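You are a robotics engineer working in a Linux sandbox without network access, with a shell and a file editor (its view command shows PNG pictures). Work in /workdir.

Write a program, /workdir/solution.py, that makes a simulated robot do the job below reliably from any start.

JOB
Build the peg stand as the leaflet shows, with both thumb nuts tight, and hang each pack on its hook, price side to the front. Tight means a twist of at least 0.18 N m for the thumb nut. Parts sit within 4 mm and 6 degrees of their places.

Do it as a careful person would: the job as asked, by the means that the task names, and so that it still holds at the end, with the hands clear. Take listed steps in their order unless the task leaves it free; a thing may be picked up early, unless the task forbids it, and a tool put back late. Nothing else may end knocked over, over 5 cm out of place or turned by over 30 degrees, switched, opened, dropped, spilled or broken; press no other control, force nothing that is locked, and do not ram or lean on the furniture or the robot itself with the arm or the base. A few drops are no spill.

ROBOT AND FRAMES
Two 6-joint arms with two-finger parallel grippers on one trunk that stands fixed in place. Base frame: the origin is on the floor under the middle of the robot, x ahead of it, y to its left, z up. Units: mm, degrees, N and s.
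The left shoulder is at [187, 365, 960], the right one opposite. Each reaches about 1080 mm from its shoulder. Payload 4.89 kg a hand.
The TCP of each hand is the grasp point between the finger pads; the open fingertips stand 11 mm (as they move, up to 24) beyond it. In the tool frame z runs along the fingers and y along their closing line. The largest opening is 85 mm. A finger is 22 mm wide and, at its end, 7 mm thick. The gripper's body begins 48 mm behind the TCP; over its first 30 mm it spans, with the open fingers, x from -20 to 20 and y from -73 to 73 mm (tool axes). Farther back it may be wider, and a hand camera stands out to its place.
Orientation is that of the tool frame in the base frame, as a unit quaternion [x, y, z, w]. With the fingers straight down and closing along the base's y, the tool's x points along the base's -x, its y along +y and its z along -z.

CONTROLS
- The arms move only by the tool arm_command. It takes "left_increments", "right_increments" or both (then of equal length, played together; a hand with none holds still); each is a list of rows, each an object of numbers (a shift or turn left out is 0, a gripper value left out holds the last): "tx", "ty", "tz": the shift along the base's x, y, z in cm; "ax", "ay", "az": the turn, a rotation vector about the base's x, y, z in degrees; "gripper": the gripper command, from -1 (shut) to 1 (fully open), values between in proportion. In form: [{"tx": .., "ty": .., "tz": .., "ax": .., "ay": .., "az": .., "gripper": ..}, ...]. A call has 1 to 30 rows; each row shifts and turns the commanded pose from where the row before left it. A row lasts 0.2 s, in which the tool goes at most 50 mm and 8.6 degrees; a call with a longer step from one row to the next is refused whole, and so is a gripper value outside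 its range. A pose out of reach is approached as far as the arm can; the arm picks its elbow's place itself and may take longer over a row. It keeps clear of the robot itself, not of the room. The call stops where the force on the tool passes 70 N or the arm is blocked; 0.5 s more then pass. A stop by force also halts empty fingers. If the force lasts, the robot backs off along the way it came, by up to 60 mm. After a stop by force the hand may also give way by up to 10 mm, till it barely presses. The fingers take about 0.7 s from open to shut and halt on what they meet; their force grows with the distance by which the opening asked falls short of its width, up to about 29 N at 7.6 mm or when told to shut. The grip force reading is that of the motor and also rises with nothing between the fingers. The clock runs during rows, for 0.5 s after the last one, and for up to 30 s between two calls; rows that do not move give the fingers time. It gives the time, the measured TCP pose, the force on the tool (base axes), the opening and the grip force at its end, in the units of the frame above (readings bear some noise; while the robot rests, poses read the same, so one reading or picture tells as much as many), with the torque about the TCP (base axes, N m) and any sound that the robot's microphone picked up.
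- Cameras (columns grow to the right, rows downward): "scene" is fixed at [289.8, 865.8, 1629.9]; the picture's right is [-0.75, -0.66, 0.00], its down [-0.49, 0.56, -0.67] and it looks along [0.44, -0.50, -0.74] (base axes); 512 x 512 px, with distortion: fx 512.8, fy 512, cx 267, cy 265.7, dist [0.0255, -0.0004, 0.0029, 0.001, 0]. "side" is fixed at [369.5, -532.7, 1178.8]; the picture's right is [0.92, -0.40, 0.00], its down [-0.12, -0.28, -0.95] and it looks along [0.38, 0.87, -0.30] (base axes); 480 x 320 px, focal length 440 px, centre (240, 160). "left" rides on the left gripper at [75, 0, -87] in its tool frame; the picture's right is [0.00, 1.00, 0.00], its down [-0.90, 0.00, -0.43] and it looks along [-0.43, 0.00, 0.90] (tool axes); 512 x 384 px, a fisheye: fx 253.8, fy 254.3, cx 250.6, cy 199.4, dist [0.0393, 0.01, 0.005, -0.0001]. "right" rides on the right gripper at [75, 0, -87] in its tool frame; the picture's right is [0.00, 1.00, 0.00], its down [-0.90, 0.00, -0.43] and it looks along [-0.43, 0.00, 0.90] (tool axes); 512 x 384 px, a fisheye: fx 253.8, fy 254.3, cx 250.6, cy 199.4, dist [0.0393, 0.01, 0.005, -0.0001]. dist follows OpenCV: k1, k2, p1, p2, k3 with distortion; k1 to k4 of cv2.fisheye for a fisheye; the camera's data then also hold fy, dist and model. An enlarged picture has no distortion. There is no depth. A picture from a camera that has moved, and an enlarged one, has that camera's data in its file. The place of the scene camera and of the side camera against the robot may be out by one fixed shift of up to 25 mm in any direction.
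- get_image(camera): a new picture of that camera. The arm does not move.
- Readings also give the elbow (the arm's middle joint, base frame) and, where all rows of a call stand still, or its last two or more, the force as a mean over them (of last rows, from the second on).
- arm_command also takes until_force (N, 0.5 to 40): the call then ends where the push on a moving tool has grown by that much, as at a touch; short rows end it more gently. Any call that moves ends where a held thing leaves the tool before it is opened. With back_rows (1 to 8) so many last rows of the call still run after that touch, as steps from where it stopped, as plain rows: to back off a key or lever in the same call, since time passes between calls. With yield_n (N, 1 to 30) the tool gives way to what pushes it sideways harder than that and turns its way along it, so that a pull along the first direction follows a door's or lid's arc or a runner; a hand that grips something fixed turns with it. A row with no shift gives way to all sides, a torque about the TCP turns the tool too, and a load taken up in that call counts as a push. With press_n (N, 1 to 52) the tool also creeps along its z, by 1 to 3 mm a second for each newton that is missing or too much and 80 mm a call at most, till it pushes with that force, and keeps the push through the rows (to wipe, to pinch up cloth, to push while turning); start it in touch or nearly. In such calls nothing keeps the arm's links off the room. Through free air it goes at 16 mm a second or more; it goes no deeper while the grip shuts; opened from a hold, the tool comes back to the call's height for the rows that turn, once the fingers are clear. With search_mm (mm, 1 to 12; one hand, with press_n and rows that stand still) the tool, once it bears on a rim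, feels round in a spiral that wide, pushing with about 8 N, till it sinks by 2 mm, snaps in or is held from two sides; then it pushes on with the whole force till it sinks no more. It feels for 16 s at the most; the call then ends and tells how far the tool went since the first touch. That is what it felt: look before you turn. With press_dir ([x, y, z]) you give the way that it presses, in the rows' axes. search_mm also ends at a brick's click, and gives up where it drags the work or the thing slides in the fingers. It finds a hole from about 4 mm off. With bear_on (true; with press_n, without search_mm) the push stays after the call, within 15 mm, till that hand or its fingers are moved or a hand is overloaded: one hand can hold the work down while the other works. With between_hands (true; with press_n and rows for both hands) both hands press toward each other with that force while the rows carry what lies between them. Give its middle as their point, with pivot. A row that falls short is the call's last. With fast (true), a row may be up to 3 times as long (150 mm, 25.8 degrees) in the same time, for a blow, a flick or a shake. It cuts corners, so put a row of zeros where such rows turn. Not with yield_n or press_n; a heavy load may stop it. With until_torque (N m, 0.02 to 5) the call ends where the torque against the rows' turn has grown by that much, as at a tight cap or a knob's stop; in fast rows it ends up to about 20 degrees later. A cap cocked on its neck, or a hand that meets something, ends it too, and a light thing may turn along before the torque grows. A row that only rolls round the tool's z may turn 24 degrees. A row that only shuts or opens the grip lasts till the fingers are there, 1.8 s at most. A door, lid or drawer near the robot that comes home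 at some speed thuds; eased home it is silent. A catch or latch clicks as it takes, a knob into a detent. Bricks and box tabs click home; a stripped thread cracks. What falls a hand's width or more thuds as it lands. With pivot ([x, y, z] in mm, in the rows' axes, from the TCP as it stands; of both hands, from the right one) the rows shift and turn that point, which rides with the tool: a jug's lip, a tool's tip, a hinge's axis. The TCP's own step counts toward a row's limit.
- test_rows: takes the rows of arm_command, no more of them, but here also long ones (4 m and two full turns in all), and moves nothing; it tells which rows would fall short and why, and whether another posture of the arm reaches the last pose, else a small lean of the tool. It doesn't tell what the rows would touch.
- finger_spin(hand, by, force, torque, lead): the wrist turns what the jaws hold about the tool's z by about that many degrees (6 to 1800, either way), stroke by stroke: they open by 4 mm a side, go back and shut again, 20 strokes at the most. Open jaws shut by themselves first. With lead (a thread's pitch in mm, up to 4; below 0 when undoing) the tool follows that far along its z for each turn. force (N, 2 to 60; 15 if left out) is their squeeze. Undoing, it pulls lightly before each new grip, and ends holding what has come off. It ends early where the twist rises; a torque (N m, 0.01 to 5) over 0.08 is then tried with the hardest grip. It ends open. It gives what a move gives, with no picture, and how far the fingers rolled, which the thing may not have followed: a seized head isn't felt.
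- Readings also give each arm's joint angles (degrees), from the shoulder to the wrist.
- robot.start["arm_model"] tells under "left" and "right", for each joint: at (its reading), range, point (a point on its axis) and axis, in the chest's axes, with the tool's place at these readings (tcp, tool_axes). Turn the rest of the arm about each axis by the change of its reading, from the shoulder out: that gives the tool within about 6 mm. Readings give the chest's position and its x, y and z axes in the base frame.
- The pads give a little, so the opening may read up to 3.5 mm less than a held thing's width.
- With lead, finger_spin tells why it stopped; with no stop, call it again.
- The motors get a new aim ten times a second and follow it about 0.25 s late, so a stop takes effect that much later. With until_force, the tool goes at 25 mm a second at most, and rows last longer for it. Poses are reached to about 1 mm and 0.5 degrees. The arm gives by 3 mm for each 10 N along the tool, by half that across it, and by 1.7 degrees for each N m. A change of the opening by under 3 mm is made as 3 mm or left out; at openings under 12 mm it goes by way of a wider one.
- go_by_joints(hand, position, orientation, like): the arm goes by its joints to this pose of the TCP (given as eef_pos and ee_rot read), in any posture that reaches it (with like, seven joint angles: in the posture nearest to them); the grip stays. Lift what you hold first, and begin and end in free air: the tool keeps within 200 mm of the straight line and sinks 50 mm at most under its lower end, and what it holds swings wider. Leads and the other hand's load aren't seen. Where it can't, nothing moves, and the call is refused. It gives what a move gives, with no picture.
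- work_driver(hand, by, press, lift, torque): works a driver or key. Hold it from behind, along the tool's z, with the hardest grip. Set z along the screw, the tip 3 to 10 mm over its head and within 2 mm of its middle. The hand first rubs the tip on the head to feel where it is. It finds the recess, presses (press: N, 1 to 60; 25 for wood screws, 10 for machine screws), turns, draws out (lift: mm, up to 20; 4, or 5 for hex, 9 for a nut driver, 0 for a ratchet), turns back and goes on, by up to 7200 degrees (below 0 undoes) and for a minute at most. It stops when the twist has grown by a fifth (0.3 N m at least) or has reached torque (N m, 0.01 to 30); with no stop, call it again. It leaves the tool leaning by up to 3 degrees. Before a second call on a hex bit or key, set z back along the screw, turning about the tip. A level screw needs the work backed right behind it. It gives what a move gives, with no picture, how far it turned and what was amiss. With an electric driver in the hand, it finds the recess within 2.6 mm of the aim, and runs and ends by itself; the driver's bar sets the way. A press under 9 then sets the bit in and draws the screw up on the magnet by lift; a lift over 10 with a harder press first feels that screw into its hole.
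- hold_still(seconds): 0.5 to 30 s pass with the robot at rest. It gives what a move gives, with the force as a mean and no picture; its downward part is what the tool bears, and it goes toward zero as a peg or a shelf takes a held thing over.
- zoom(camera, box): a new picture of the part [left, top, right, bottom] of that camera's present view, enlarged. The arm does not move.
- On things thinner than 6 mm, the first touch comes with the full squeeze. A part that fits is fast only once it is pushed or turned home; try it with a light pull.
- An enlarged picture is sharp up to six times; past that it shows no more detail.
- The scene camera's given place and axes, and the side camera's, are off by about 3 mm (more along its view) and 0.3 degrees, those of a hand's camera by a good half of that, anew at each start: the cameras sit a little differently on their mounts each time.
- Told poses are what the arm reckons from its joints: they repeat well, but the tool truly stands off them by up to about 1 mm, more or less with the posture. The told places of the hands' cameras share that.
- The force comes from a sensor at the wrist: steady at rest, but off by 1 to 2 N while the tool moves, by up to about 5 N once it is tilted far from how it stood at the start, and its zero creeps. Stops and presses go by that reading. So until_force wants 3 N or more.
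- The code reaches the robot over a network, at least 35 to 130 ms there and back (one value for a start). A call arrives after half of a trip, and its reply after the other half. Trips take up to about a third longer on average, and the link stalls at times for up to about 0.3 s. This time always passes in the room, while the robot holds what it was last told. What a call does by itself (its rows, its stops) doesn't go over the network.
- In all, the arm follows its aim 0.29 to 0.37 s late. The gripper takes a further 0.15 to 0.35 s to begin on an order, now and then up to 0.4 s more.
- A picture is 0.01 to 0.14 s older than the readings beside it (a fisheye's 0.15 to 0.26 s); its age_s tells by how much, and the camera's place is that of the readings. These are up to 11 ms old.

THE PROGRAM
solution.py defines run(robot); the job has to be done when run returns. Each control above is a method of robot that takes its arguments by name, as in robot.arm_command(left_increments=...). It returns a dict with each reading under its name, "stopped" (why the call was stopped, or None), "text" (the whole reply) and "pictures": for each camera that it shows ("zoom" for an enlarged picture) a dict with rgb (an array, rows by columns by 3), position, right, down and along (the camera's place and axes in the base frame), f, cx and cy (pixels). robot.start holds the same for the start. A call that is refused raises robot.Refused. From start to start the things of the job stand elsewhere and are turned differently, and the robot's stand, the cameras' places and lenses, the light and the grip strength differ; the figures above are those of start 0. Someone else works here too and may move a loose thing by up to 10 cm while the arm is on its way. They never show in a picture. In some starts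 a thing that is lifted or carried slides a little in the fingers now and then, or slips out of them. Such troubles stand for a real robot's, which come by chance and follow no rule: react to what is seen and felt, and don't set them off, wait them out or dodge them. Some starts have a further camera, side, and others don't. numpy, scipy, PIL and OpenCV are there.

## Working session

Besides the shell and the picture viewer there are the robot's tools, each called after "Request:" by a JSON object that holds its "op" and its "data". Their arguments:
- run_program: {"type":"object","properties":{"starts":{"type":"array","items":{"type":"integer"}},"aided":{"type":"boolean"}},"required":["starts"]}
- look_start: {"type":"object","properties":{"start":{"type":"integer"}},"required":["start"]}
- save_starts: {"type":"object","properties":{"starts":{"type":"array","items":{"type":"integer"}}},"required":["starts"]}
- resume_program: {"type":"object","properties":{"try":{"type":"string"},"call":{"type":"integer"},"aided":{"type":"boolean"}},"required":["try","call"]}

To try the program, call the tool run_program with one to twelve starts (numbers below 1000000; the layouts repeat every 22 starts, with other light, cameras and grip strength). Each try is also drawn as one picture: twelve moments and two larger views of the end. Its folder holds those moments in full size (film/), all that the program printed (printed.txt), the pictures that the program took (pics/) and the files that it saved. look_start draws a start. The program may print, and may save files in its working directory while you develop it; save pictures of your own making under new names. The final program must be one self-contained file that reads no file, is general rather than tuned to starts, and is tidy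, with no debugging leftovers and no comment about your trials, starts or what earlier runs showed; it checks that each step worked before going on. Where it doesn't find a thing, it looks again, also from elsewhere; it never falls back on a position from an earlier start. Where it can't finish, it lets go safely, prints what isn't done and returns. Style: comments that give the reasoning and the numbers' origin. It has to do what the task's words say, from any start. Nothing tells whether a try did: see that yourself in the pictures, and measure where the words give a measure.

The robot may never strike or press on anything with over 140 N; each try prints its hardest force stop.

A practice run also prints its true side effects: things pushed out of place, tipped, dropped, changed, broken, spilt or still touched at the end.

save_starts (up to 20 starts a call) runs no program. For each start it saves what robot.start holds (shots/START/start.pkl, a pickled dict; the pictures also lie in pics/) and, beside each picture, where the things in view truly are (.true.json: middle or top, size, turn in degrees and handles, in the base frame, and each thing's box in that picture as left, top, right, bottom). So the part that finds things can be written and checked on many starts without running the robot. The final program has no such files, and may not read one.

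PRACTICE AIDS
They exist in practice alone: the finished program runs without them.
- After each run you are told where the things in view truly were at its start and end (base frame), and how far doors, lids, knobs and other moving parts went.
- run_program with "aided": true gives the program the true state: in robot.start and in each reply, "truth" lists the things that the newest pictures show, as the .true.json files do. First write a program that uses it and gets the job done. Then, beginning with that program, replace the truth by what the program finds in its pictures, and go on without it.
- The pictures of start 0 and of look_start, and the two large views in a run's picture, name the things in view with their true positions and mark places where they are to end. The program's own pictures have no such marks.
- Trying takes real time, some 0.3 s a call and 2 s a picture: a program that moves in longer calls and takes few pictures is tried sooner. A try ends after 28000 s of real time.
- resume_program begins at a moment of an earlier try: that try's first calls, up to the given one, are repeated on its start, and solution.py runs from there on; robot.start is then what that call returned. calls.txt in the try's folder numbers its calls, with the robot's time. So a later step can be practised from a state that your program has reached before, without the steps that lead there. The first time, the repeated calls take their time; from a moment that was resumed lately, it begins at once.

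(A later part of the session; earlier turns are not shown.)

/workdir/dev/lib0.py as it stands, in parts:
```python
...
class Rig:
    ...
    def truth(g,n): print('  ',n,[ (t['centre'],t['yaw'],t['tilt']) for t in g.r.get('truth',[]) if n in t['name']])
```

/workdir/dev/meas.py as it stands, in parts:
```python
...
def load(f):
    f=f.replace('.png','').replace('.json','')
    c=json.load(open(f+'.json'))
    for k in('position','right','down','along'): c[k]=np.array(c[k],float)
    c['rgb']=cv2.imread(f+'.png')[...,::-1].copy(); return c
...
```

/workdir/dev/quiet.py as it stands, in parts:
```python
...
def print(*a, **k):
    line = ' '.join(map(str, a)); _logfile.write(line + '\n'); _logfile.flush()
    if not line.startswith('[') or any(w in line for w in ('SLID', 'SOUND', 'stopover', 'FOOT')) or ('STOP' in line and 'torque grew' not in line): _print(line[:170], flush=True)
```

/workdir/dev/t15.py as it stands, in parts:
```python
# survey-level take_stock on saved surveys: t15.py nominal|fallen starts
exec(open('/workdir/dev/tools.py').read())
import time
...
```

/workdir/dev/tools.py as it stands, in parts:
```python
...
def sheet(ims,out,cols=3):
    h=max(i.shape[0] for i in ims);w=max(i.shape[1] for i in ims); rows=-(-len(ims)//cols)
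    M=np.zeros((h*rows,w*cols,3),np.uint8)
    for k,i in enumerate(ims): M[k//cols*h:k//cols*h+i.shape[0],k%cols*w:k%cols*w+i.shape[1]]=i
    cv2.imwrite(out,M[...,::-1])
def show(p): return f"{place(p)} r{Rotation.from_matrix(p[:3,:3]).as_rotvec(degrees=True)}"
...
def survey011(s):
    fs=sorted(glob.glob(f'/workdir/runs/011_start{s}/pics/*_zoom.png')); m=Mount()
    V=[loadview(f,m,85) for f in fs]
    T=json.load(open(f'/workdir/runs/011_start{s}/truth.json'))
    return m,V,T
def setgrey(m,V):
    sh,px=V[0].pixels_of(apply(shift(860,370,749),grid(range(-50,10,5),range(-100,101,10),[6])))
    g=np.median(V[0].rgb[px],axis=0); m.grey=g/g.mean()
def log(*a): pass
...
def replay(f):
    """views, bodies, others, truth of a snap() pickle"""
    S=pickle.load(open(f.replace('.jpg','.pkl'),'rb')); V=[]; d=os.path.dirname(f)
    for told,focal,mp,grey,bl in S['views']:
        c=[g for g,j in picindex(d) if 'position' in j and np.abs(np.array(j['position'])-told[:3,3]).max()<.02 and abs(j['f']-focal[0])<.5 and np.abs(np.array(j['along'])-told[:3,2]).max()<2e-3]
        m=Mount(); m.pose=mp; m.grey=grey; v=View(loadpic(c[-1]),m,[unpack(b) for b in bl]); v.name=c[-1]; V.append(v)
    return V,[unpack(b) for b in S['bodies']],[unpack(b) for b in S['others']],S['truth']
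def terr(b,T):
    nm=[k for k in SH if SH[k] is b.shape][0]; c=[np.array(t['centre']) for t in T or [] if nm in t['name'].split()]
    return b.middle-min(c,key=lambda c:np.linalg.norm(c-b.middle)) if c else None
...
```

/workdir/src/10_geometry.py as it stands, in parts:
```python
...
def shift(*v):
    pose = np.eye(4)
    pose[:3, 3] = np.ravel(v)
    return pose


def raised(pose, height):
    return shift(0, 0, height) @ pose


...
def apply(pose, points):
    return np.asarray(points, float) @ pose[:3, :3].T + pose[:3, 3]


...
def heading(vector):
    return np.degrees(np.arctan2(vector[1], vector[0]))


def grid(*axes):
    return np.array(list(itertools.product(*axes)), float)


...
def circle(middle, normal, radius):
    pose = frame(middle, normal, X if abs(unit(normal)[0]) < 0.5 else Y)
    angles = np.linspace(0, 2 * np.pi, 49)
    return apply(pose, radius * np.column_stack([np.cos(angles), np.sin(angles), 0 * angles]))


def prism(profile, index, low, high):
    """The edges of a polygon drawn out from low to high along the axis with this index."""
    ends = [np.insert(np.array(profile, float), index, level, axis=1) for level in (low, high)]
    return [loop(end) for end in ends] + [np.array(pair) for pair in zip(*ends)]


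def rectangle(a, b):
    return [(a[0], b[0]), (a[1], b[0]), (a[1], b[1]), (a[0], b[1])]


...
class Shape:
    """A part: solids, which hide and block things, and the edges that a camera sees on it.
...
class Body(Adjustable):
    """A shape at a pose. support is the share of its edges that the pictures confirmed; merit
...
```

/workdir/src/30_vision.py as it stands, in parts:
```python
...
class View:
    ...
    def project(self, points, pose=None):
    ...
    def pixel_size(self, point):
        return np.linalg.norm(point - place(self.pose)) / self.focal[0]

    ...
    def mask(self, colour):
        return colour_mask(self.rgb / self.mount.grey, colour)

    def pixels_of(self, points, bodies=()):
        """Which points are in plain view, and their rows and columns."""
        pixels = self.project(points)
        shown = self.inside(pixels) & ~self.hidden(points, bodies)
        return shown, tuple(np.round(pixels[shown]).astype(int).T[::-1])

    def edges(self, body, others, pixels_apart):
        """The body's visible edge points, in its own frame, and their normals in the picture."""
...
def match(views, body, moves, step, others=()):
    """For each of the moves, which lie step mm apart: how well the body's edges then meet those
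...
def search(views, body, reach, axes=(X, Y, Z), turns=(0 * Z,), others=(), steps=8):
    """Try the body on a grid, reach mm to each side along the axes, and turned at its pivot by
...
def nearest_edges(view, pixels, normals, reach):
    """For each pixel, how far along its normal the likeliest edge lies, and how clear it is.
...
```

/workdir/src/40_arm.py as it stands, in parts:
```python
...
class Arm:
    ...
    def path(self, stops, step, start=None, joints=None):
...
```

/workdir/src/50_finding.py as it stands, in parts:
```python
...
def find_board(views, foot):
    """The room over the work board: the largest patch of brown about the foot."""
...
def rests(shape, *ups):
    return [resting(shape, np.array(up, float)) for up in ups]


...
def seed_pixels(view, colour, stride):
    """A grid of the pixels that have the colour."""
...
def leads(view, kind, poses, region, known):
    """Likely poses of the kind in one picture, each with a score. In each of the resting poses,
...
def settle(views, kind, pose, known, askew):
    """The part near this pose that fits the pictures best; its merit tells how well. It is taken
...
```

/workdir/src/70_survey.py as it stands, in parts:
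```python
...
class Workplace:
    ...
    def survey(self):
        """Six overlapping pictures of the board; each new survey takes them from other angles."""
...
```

View /tmp/m.png

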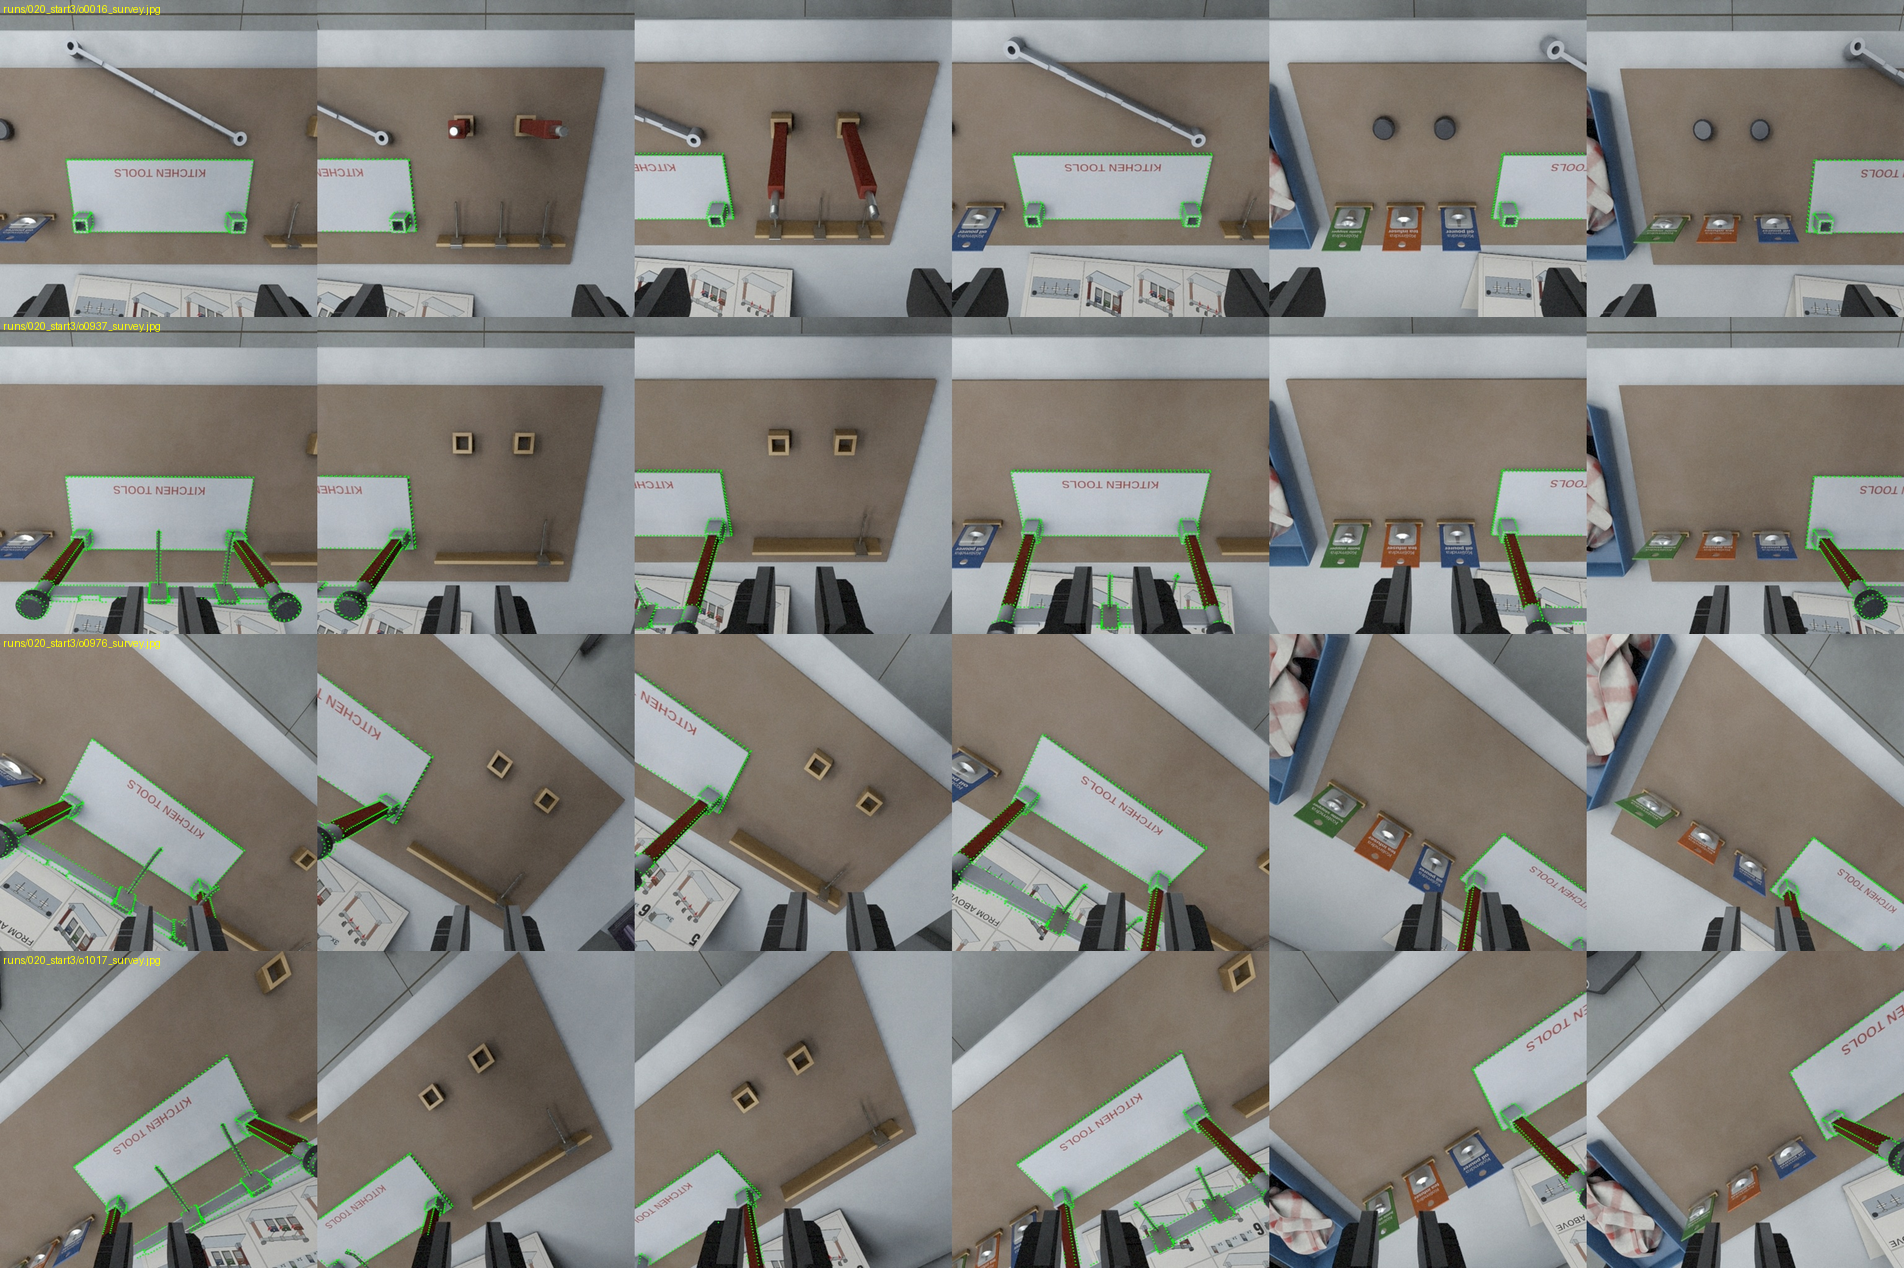

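```bash
cd /workdir && cat > dev/t16.py <<'E'
# where does the hook hunt lose true hooks? t16.py pkl...
exec(open('/workdir/dev/tools.py').read())
import time
for f in sys.argv[1:]:
    V,B,O,T=replay(f)
    if np.allclose(V[0].mount.grey,1): 
        m=V[0].mount; foot=Body(FOOT,B[0].pose,(4,4,5,.05,.05,1))
        for v in V: v.mount=m
        fit(V,[foot],[m],reach=10); setgrey(m,V); B=[foot]
    region=find_board(V,B[0]); kind=HOOKS
    on=[shift(893.5-0.5,y,789) for y in ((595,670,745) if 'o0016' in f else (745,))]
    on=[shift(894.6,p[1,3],789) for p in on]
    t0=time.time(); L=sorted(((s,p,i) for i,v in enumerate(V) for s,p in leads(v,kind,kind.rests[:1],region,B)),key=lambda l:-l[0])
    sc=[]
    for s,p,i in L[:150]:
        b=Body(HOOK,p); sc.append((search(V,b,7,others=B,steps=3),b))
    sc.sort(key=lambda x:-x[0])
    print(f,len(L),'%.0fs'%(time.time()-t0),'top',[round(l[0],2) for l in L[:150:30]],[round(x[0],2) for x in sc[:30:6]])
    for p in on:
        sk=apply(p,HOOK.skin); d=lambda q: np.linalg.norm(apply(q,HOOK.skin)-sk,axis=1).mean()
        hit=[(r,round(s,2),i,round(d(q))) for r,(s,q,i) in enumerate(L) if d(q)<10]
        hit2=[(r,round(s,2),round(d(b.pose))) for r,(s,b) in enumerate(sc) if d(b.pose)<10]
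        b=settle(V,kind,p,B,False)
        per=[round(float(search([v],Body(HOOK,b.pose),2,others=B,steps=1)),2) for v in V[1:3]]
        m3=[round(float(match([v],Body(HOOK,b.pose),np.zeros((1,3)),3)[0]),2) for v in V[1:3]]
        print('  ',p[1,3],'leads',hit,'multi',hit2,'merit %.2f sup %.2f'%(b.merit,b.support),b.middle,per,m3)
E
export OMP_NUM_THREADS=1; (python3 dev/t16.py runs/020_start3/o0016_survey.pkl runs/020_start3/o0937_survey.pkl runs/020_start3/o0976_survey.pkl runs/020_start3/o1017_survey.pkl > /tmp/1.txt 2>&1 &  python3 dev/t16.py runs/020_start22/o0016_survey.pkl runs/020_start22/o0622_survey.pkl runs/020_start5/o0016_survey.pkl runs/020_start1/o0016_survey.pkl > /tmp/2.txt 2>&1; wait); cat /tmp/1.txt /tmp/2.txt | sed 's/np.float64//g'
```

```text
runs/020_start3/o0016_survey.pkl 298 15s top [(0.27), (0.2), (0.18), (0.17), (0.16)] [(0.25), (0.2), (0.16), (0.15), (0.14)]
   595.0 leads [(41, (0.19), 1, 3), (80, (0.17), 0, 2), (151, (0.15), 0, 7)] multi [(0, (0.25), 3), (1, (0.24), 3), (7, (0.2), 6)] merit 0.51 sup 0.52 [860.55 594.5  782.5 ] [0.21, 0.2] [0.16, 0.15]
   670.0 leads [(106, (0.16), 1, 7)] multi [(4, (0.2), 3)] merit 0.61 sup 0.62 [862.25 669.91 778.92] [0.19, 0.2] [0.16, 0.14]
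   745.0 leads [] multi [] merit 0.41 sup 0.43 [861.01 744.43 782.7 ] [0.14, 0.14] [0.14, 0.18]
runs/020_start3/o0937_survey.pkl 265 14s top [(0.3), (0.21), (0.19), (0.17), (0.16)] [(0.21), (0.17), (0.16), (0.15), (0.14)]
   745.0 leads [] multi [] merit 0.43 sup 0.44 [859.18 742.43 786.74] [0.14, 0.2] [0.14, 0.2]
runs/020_start3/o0976_survey.pkl 226 16s top [(0.26), (0.19), (0.17), (0.16), (0.15)] [(0.26), (0.18), (0.16), (0.15), (0.14)]
   745.0 leads [(165, (0.13), 2, 2)] multi [] merit 0.44 sup 0.47 [861.85 742.7  785.58] [0.13, 0.12] [0.13, 0.12]
runs/020_start3/o1017_survey.pkl 268 16s top [(0.28), (0.2), (0.18), (0.17), (0.16)] [(0.3), (0.19), (0.17), (0.15), (0.15)]
   745.0 leads [(147, (0.15), 2, 7), (165, (0.15), 1, 7)] multi [(2, (0.23), 3)] merit 0.52 sup 0.53 [863.91 744.5  776.66] [0.2, 0.21] [0.2, 0.22]
runs/020_start22/o0016_survey.pkl 354 14s top [(0.26), (0.21), (0.19), (0.18), (0.17)] [(0.28), (0.22), (0.19), (0.17), (0.16)]
   595.0 leads [(54, (0.19), 0, 3), (234, (0.14), 0, 5)] multi [(2, (0.25), 2), (9, (0.2), 8), (13, (0.19), 10)] merit 0.52 sup 0.54 [860.91 594.47 781.39] [0.22, 0.16] [0.16, 0.14]
   670.0 leads [(2, (0.24), 2, 10), (66, (0.19), 1, 7)] multi [(0, (0.28), 4), (1, (0.27), 4)] merit 0.63 sup 0.65 [859.83 670.04 780.6 ] [0.2, 0.21] [0.18, 0.19]
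   745.0 leads [(45, (0.2), 2, 10), (309, (0.13), 1, 4)] multi [(15, (0.18), 4)] merit 0.48 sup 0.49 [861.07 743.61 781.83] [0.13, 0.18] [0.11, 0.2]
runs/020_start22/o0622_survey.pkl 267 15s top [(0.26), (0.19), (0.18), (0.17), (0.16)] [(0.28), (0.21), (0.19), (0.18), (0.16)]
   745.0 leads [(57, (0.18), 2, 3)] multi [(17, (0.18), 5)] merit 0.48 sup 0.50 [862.52 743.33 784.62] [0.14, 0.16] [0.14, 0.16]
runs/020_start5/o0016_survey.pkl 295 16s top [(0.28), (0.21), (0.19), (0.18), (0.16)] [(0.32), (0.26), (0.21), (0.2), (0.19)]
   595.0 leads [(22, (0.22), 0, 0), (40, (0.21), 0, 4), (45, (0.2), 1, 5), (73, (0.18), 1, 6)] multi [(0, (0.32), 4), (2, (0.31), 3), (3, (0.31), 3), (4, (0.3), 3), (9, (0.23), 7), (14, (0.2), 9), (15, (0.2), 8), (18, (0.2), 9)] merit 0.59 sup 0.60 [861.4  592.95 782.21] [0.26, 0.17] [0.16, 0.16]
   670.0 leads [(79, (0.18), 1, 7)] multi [(1, (0.32), 10), (5, (0.3), 6)] merit 0.66 sup 0.68 [861.43 668.3  779.38] [0.23, 0.32] [0.19, 0.2]
   745.0 leads [(43, (0.2), 1, 1)] multi [(6, (0.26), 6), (7, (0.25), 4)] merit 0.47 sup 0.51 [860.73 742.29 783.46] [0.17, 0.22] [0.17, 0.21]
runs/020_start1/o0016_survey.pkl 337 18s top [(0.28), (0.21), (0.19), (0.18), (0.17)] [(0.26), (0.22), (0.2), (0.19), (0.17)]
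   595.0 leads [(38, (0.21), 0, 1), (150, (0.16), 0, 4)] multi [(2, (0.25), 3), (7, (0.22), 6), (18, (0.19), 8)] merit 0.56 sup 0.56 [861.54 594.93 782.4 ] [0.23, 0.15] [0.16, 0.13]
   670.0 leads [] multi [(0, (0.26), 10)] merit 0.63 sup 0.64 [859.26 670.52 780.43] [0.21, 0.18] [0.16, 0.14]
   745.0 leads [] multi [] merit 0.36 sup 0.37 [861.89 743.63 793.32] [0.14, 0.13] [0.15, 0.12]
```

```bash
cd /workdir && cat > /tmp/a.py <<'E'
exec(open('/workdir/dev/tools.py').read())
ims=[]
for f,idx in (('runs/020_start3/o0937_survey.pkl',(0,1)),('runs/020_start3/o0976_survey.pkl',(1,)),('runs/020_start1/o0450_survey.pkl',(1,)),('runs/020_start22/o0622_survey.pkl',(1,))):
    V,B,O,T=replay(f)
    for i in idx:
        v=V[i]
        sm=cv2.GaussianBlur(v.rgb,(0,0),1.0)
        bg=cv2.medianBlur(sm,41)
        d=np.abs(np.log((sm+6.)/(bg+6.))).max(axis=2)
        ims+= [(255*(v.rgb/255.)**.65).astype(np.uint8), np.dstack([np.clip(d*700,0,255).astype(np.uint8)]*3)]
        m=np.zeros((512,512,3),np.uint8); p=seed_pixels(v,STEEL,3).astype(int); 
        m[v.mask(STEEL)]=(0,0,90)
        for u,w in p: m[w:w+3,u:u+3]=255
        ims.append(m)
sheet(ims[:12],'/tmp/m.png',6)
E
python3 /tmp/a.py && python3 -c "
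import cv2; i=cv2.imread('/tmp/m.png'); cv2.imwrite('/tmp/m.png',cv2.resize(i,None,fx=.65,fy=.65,interpolation=cv2.INTER_AREA))"
```

```text
(no output)
```

View /tmp/m.png

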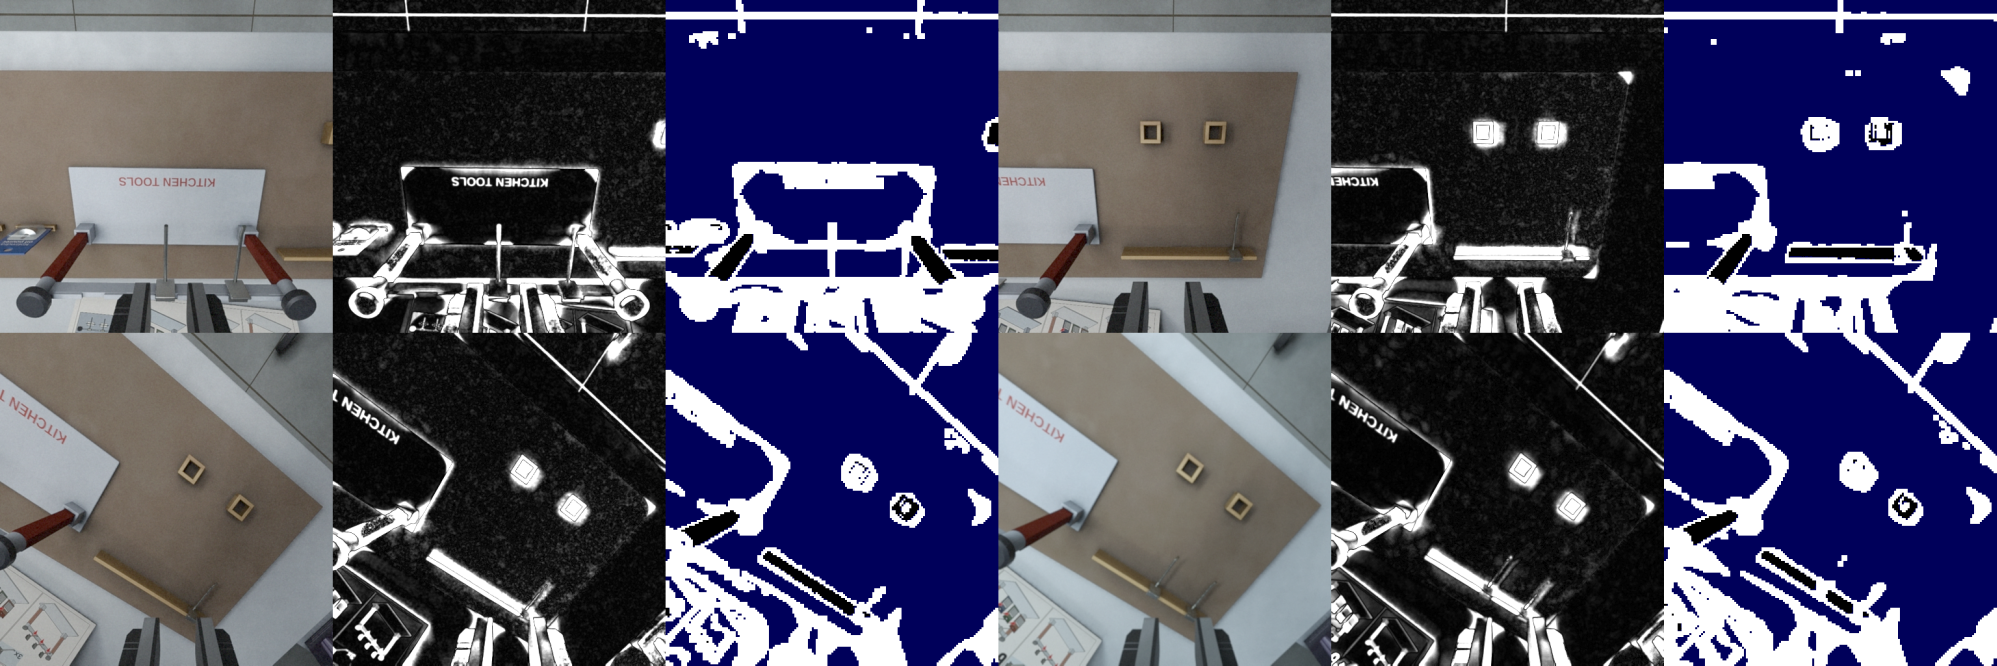

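```bash
cd /workdir && ls runs/020_start3/o08[345]* runs/020_start3/o088* | tr '\n' ' '; python3 - <<'E'
import cv2,numpy as np
a=cv2.imread('/workdir/runs/020_start3/o0837_inspect.jpg'); b=cv2.imread('/workdir/runs/020_start3/o0851_hand.jpg')
cv2.imwrite('/tmp/m.png',cv2.resize(np.vstack([a,b]),None,fx=1.4,fy=1.4,interpolation=cv2.INTER_CUBIC))
E
```

```text
runs/020_start3/o0833_survey.jpg runs/020_start3/o0833_survey.pkl runs/020_start3/o0837_inspect.jpg runs/020_start3/o0837_inspect.pkl runs/020_start3/o0839_hover.jpg runs/020_start3/o0839_hover.pkl runs/020_start3/o0846_helper.jpg runs/020_start3/o0846_helper.pkl runs/020_start3/o0848_hand.jpg runs/020_start3/o0848_hand.pkl runs/020_start3/o0851_hand.jpg runs/020_start3/o0851_hand.pkl runs/020_start3/o0883_helper.jpg runs/020_start3/o0883_helper.pkl runs/020_start3/o0885_hand.jpg runs/020_start3/o0885_hand.pkl runs/020_start3/o0888_hand.jpg runs/020_start3/o0888_hand.pkl 
```

View /tmp/m.png

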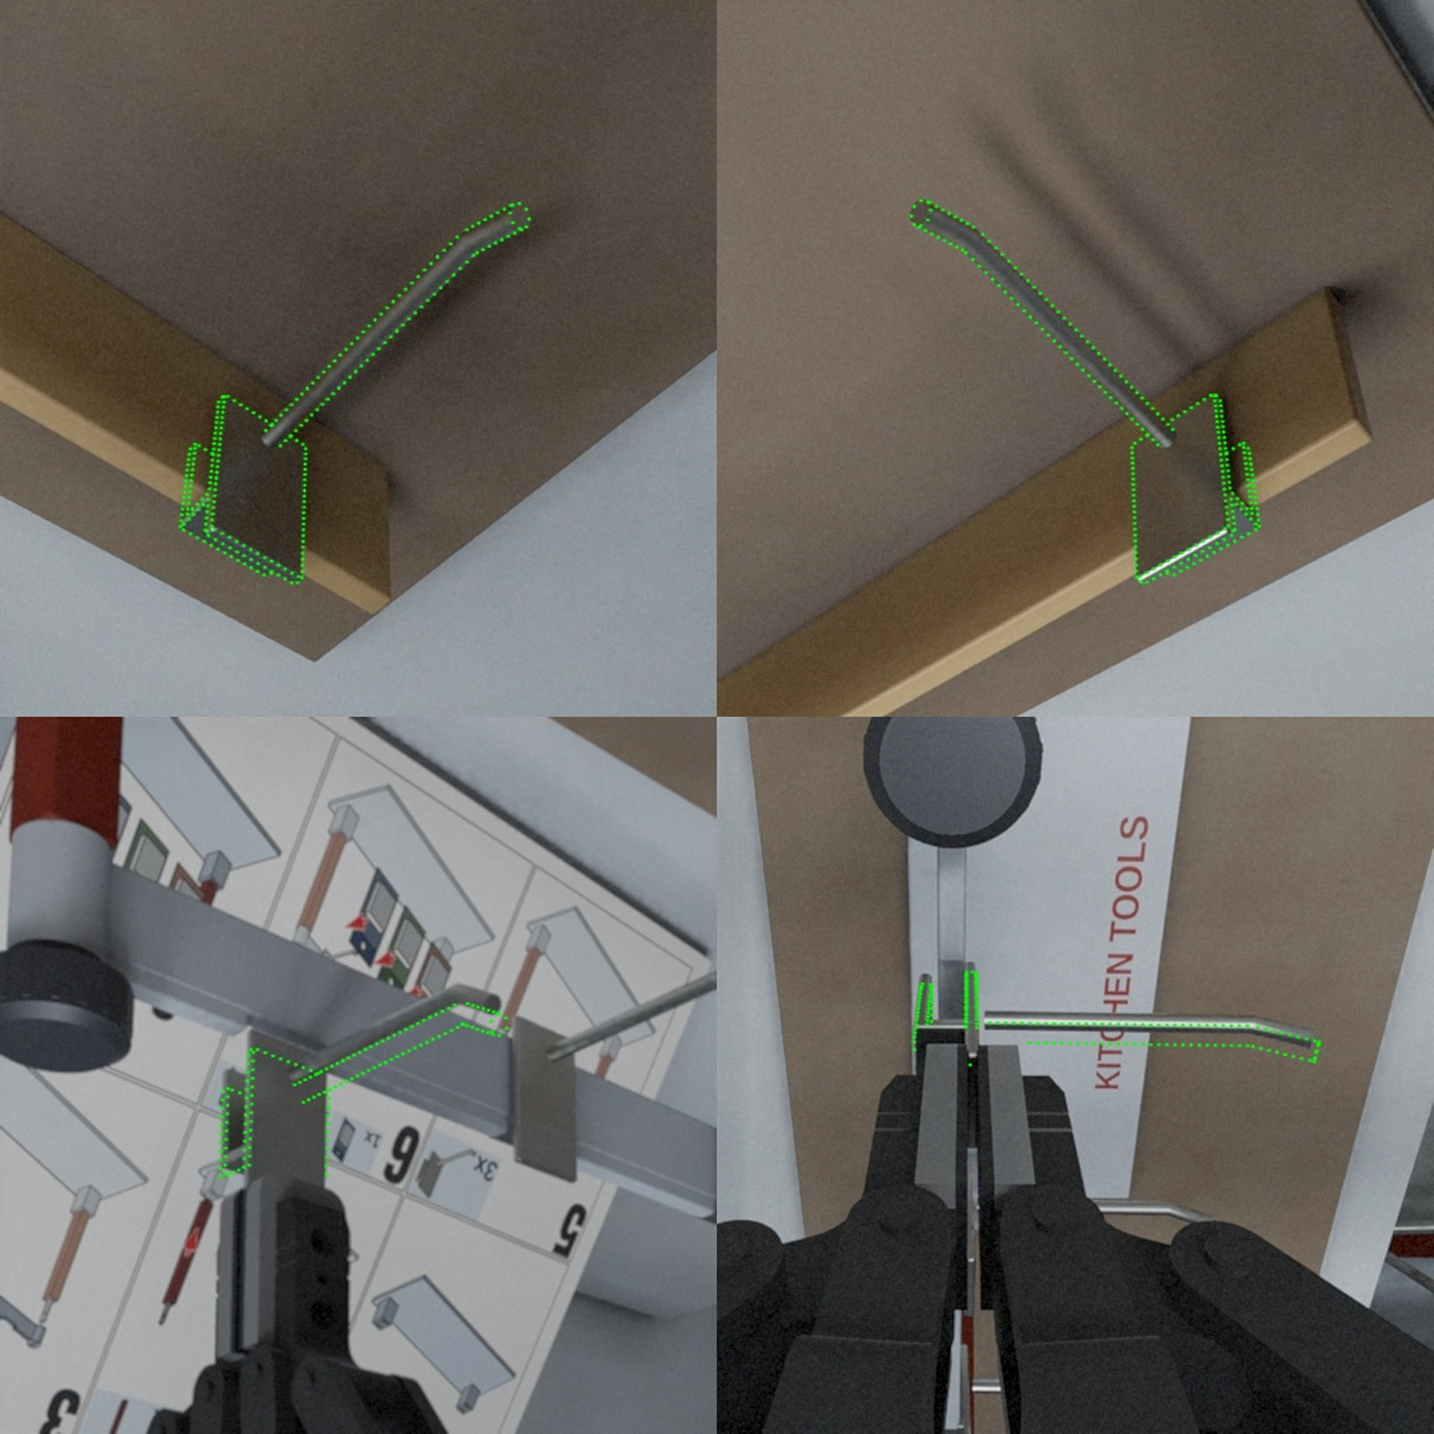

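```bash
cd /workdir && cat > /tmp/a.py <<'E'
exec(open('/workdir/dev/tools.py').read())
def votes(v,b,O,k=1.4):
    im=cv2.resize((255*(v.rgb/255.)**.65).astype(np.uint8),None,fx=k,fy=k,interpolation=cv2.INTER_CUBIC)
    loc,n=v.edges(b,O,6); px=v.project(apply(b.pose,loc)); miss,clear=nearest_edges(v,px,n,1.5)
    unsure=.5+.3/v.pixel_size(b.middle); w=clear*(np.abs(miss)<.5+1.3*unsure)
    for p,c in zip(px,w): cv2.circle(im,tuple(np.round(((p+.5)*k-.5)*16).astype(int)),18,(int(255*(1-min(c,1))),int(255*min(c,1)),0),-1,cv2.LINE_AA,4)
    print(len(w),w.mean().round(2),end=' | ')
    return im
ims=[]
V,B,O,T=replay('runs/020_start3/o0851_hand.pkl')
for dz in (0,-4.8):
    b=Body(HOOK,raised(B[0].pose,dz),B[0].slack,B[0].pivot)
    for r in (8,4): fit(V,[b],others=O,reach=r)
    print(b.support,terr(b,T)); ims+=[votes(v,b,O) for v in V]; print()
sheet(ims,'/tmp/m.png',2)
E
python3 /tmp/a.py
```

```text
0.5026443560177644 [ 0.01 -0.37  4.72]
154 0.44 | 168 0.56 | 
0.5806872305430959 [ 0.04 -0.59 -0.13]
167 0.56 | 178 0.62 | 
```

View /tmp/m.png

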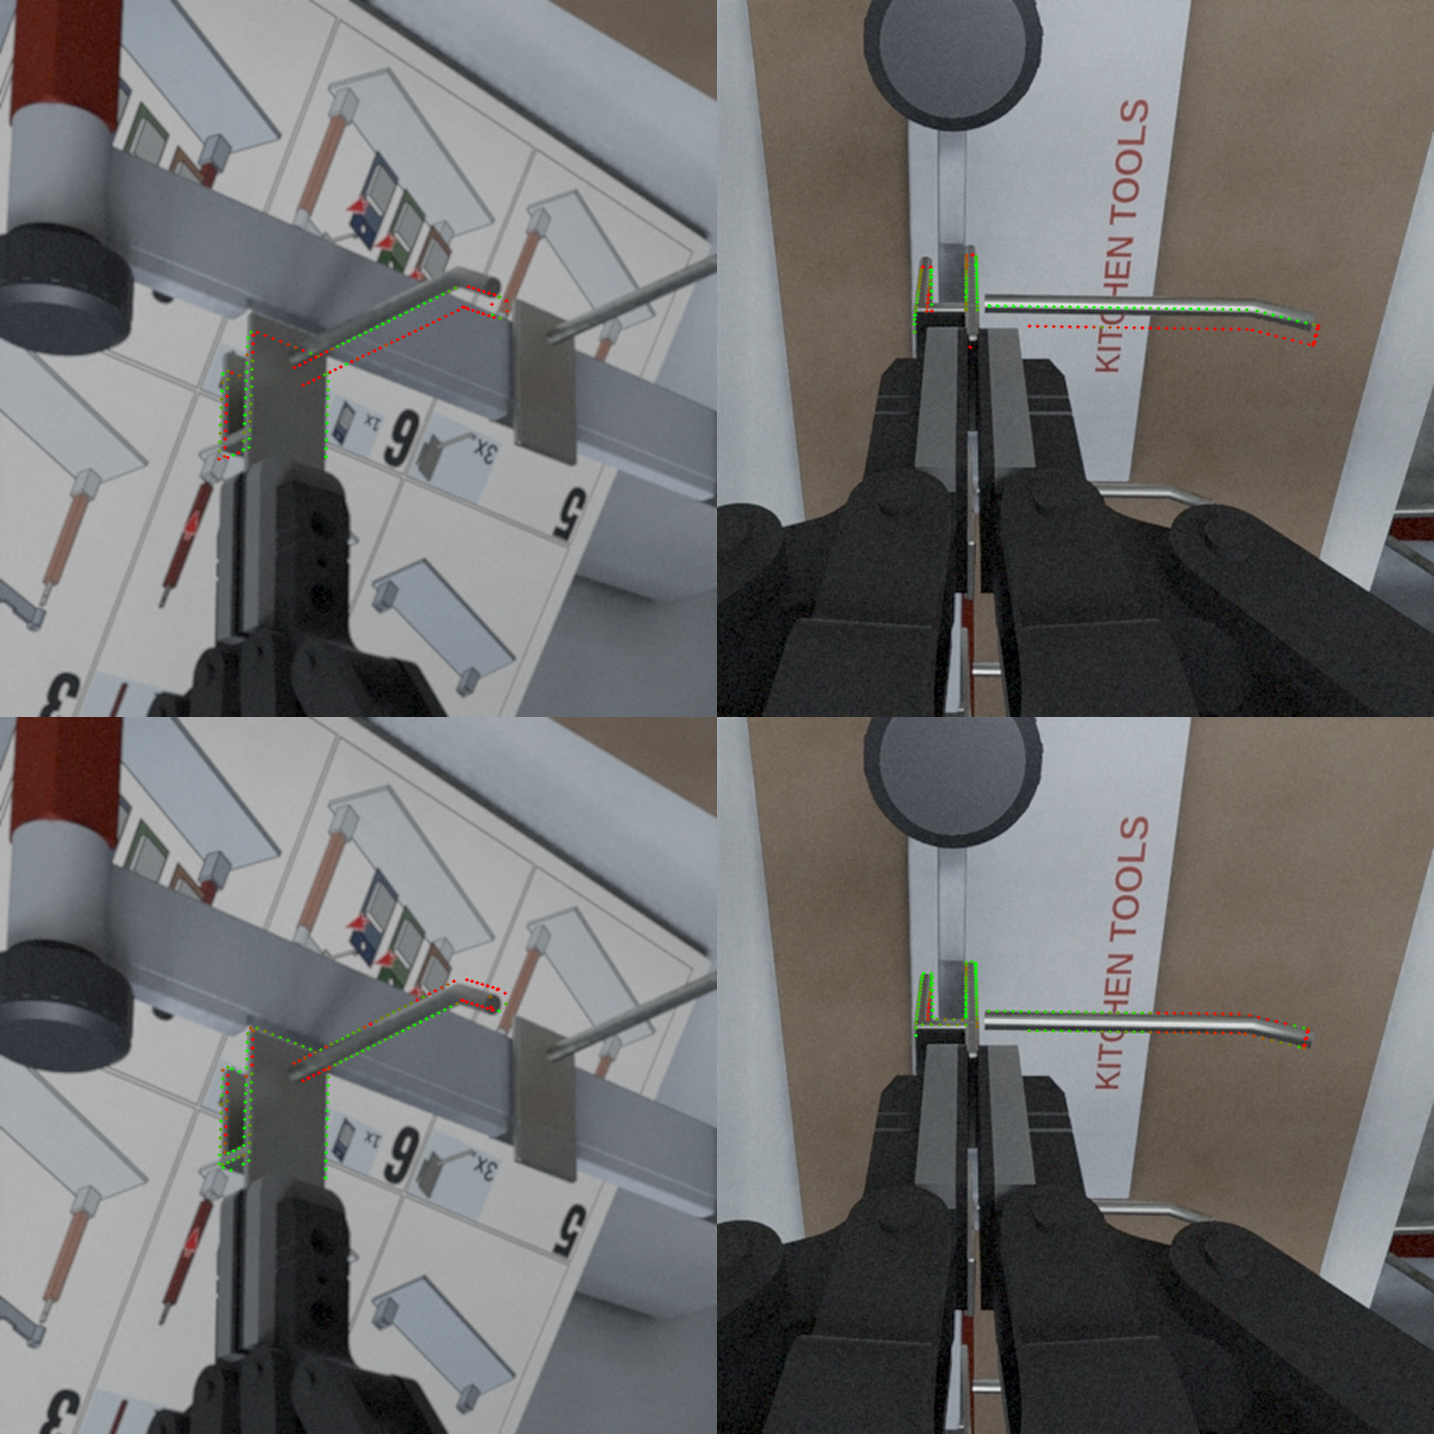

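```bash
cd /workdir && cat > /tmp/a.py <<'E'
exec(open('/workdir/dev/tools.py').read())
for d in sorted(glob.glob('runs/019_*')):
    T=json.load(open(d+'/truth.json')); print(d,[ (t['centre'],t['tilt']) for t in T if 'hook' in t['name']], [os.path.basename(f) for f in glob.glob(d+'/o*survey.pkl')])
# bar geometry
for f in ('runs/020_start3/o0937_survey.pkl','runs/020_start22/o0622_survey.pkl'):
    V,B,O,T=replay(f)
    for L in (90,95,100):
        S=Shape([box((-3,3),(-L,L),(0,40))],prism(rectangle((-3,3),(-L,L)),2,0,40))
        b=Body(S,shift(895,670,749),(3,3,1,0,0,2)); fit(V,[b],others=B,reach=5); print(L,b.support,show(b.pose))
    for v in V[1:3]:
        for pts in (grid([-3],range(-90,60,10),(10,20,30)),grid([0],range(-90,60,10),[40]),grid([-30],range(-90,60,10),[0])):
            sh,px=v.pixels_of(apply(b.pose,pts)); c=np.log(cv2.GaussianBlur(v.rgb/v.mount.grey,(0,0),1)[px]+6); t=np.array([c[:,0]-(c[:,1]+c[:,2])/2,(c[:,1]-c[:,2])*.866])
            print('   hue',np.percentile(heading(t),(10,50,90)),'col',np.percentile(np.hypot(*t),(10,50,90)))
E
python3 /tmp/a.py
```

```text
runs/019_start22 [([861.0, 745.0, 781.0], 1), ([761.0, 477.0, 759.0], 90), ([878.0, 388.0, 759.0], 90)] ['o0042_survey.pkl', 'o0154_survey.pkl', 'o0142_survey.pkl']Traceback (most recent call last):
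  File "/tmp/a.py", line 3, in <module>
    T=json.load(open(d+'/truth.json')); print(d,[ (t['centre'],t['tilt']) for t in T if 'hook' in t['name']], [os.path.basename(f) for f in glob.glob(d+'/o*survey.pkl')])
                ~~~~^^^^^^^^^^^^^^^^^
FileNotFoundError: [Errno 2] No such file or directory: 'runs/019_start24/truth.json'
```

```bash
cd /workdir && sed -i 's|^for d in sorted(glob.glob(.runs/019_\*.)):|for d in [os.path.dirname(f) for f in sorted(glob.glob("runs/019_*/truth.json"))]:|' /tmp/a.py && python3 /tmp/a.py; cat dev/drops.py | head -60
```

```text
runs/019_start22 [([861.0, 745.0, 781.0], 1), ([761.0, 477.0, 759.0], 90), ([878.0, 388.0, 759.0], 90)] ['o0042_survey.pkl', 'o0154_survey.pkl', 'o0142_survey.pkl']
runs/019_start26 [([861.0, 745.0, 781.0], 1), ([779.0, 390.0, 769.0], 9), ([861.0, 595.0, 781.0], 1)] ['o0042_survey.pkl', 'o0148_survey.pkl', 'o0136_survey.pkl']
runs/019_start27 [([861.0, 745.0, 781.0], 1), ([742.0, 486.0, 767.0], 14), ([861.0, 595.0, 781.0], 1)] ['o0042_survey.pkl', 'o0148_survey.pkl', 'o0136_survey.pkl']
runs/019_start31 [([861.0, 745.0, 781.0], 1), ([848.0, 442.0, 795.0], 105), ([811.0, 471.0, 794.0], 90)] ['o0042_survey.pkl', 'o0145_survey.pkl', 'o0157_survey.pkl']
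runs/019_start32 [([861.0, 745.0, 781.0], 1), ([689.0, 455.0, 758.0], 162), ([718.0, 432.0, 764.0], 8)] ['o0042_survey.pkl', 'o0145_survey.pkl', 'o0157_survey.pkl']
runs/019_start33 [([861.0, 745.0, 781.0], 1), ([839.0, 442.0, 794.0], 90), ([784.0, 288.0, 761.0], 74)] ['o0042_survey.pkl', 'o0145_survey.pkl', 'o0157_survey.pkl']
90 0.6832022958592335 [895.71 664.71 750.13] r[ 0.    0.   -0.22]
95 0.6636772798883764 [895.63 668.53 750.2 ] r[ 0.    0.   -0.16]
100 0.6669507521787372 [895.65 664.78 750.15] r[ 0.    0.   -0.17]
   hue [35.57 37.37 39.05] col [0.73 0.77 0.81]
   hue [38.24 38.86 40.06] col [0.52 0.53 0.57]
   hue [28.54 30.57 32.72] col [0.34 0.34 0.37]
   hue [36.14 37.81 39.55] col [0.75 0.8  0.85]
   hue [38.85 39.42 40.13] col [0.53 0.53 0.55]
   hue [27.69 30.   31.06] col [0.34 0.34 0.36]
90 0.7301175602414399 [895.63 666.78 749.47] r[ 0.    0.   -0.18]
95 0.7287441188916861 [895.68 665.47 749.35] r[ 0.    0.   -0.18]
100 0.7326448759806845 [895.71 667.31 749.33] r[ 0.    0.   -0.15]
   hue [36.83 37.99 38.93] col [0.76 0.82 0.86]
   hue [40.19 41.67 42.08] col [0.52 0.55 0.59]
   hue [31.04 32.25 32.86] col [0.38 0.39 0.4 ]
   hue [36.89 37.54 38.39] col [0.79 0.84 0.88]
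   hue [41.1  41.6  41.96] col [0.52 0.53 0.54]
   hue [32.26 33.26 34.2 ] col [0.37 0.38 0.39]
# dev: let parts fall from carry height and photograph them (data for the hunt)
def run(robot):
    import json
    job = Job(robot); arm = job.arm
    rng = np.random.default_rng(int(abs(hash(robot.start['pictures']['scene']['rgb'][::50, ::50].tobytes().hex()[:40].__len__()) + int(robot.start['pictures']['scene']['rgb'].sum())) % 2**31))
    job.park(job.helper); job.foot = job.find_foot(); views = job.overview()
    job.foot = job.foot.loosened(4, 4, 5, 0.05, 0.05, 1); fit(views, [job.foot], [arm.mount], reach=10)
    plate = apply(job.foot.pose, grid(range(-50, 10, 5), range(-100, 101, 10), [PLATE_TOP]))
    grey = np.median(np.vstack([view.rgb[view.pixels_of(plate)[1]] for view in views]), axis=0); arm.mount.grey = grey / grey.mean()
    job.seats = plan_stand(job.foot, list(PACKS)); job.take_stock(views); job.calibrate()
    snap('survey', views, [job.foot])
    names = list(PACKS); rng.shuffle(names)
    todo = [NUTS, NUTS, HOOKS, HOOKS, PACKS[names[0]], RAILS, POSTS]
    for kind in todo:
        try:
            if not job.loose[kind]: continue
            body = job.loose[kind][0]; views = job.inspect(body)
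            if not job.measure(body, views, 12): job.loose[kind].remove(body); continue
            grasp = job.choose_grasp(body, kind, [raised(body.pose, 30)])
            if grasp is None: job.loose[kind].remove(body); continue
            job.take(body, kind, grasp, views)
            h = {POSTS: 70, RAILS: rng.uniform(80, 240), NUTS: rng.uniform(80, 240), HOOKS: rng.uniform(100, 250)}.get(kind, 180)
            y = {POSTS: rng.uniform(350, 600), RAILS: rng.uniform(330, 410), NUTS: rng.uniform(60, 450), HOOKS: rng.uniform(300, 520)}.get(kind, rng.uniform(0, 250))
            to = np.array([rng.uniform(730, 830), y, 749 + h]); way = unit(to - place(body.pose)); way[2] = abs(way[2]) * .5
            pose = shift(to - 50 * way) @ turn(Z, rng.uniform(-25, 25)) @ shift(-place(body.pose)) @ body.pose
            job.travel(job.holding_at(pose))
            row = dict(zip(('tx', 'ty', 'tz'), map(float, way * rng.uniform(1, 2.5))))
            arm.send([dict(row, gripper=arm.command_for(grasp.width + 14))] + [row] * 4 + [{}] * 6); arm.load = None; arm.resync()
            arm.move(raised(arm.aim, 40))
        except Trouble as t:
            log('trouble', kind.name, t); job.recover(); job.put_back()
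    job.loose[RAILS] = []
    for k in range(2):
        views = job.overview(); snap('survey', views, [job.foot])
    seen = {}
    for cam in ('scene',):
        T = job.link.call('get_image', camera=cam)['truth']
    job.travel(job.foot.pose @ shift(-100, 0, 360) @ DOWN); T2 = job.link.call('get_image', camera='left')['truth']
    T = {(t['name'], tuple(t['centre'])): t for t in T + T2 if 'centre' in t}
    json.dump(list(T.values()), open('truth.json', 'w'))
    out = []
    for (name, c), t in T.items():
        shape = [s for s, n in ((POST, 'post'), (RAIL, 'rail'), (NUT, 'nut'), (HOOK, 'hook'), (PACK, 'pack')) if n in name.split()]
        if not shape or (shape[0] in (POST, PACK) and t['tilt'] < 10) or (shape[0] is HOOK and c[2] > 778 and t['tilt'] < 3): continue
        out.append(f"{name.split()[-1]}{[int(v) for v in c]}t{t['tilt']}".replace(' ', ''))
        try:
            b = Body(shape[0], shift(np.array(c) + rng.normal(0, 2, 3) - shape[0].middle)); snap('fallen', job.inspect(b), [b], [job.foot])
        except Trouble as e: log('trouble', e)
    print(*out[:4]); print(*out[4:])
```

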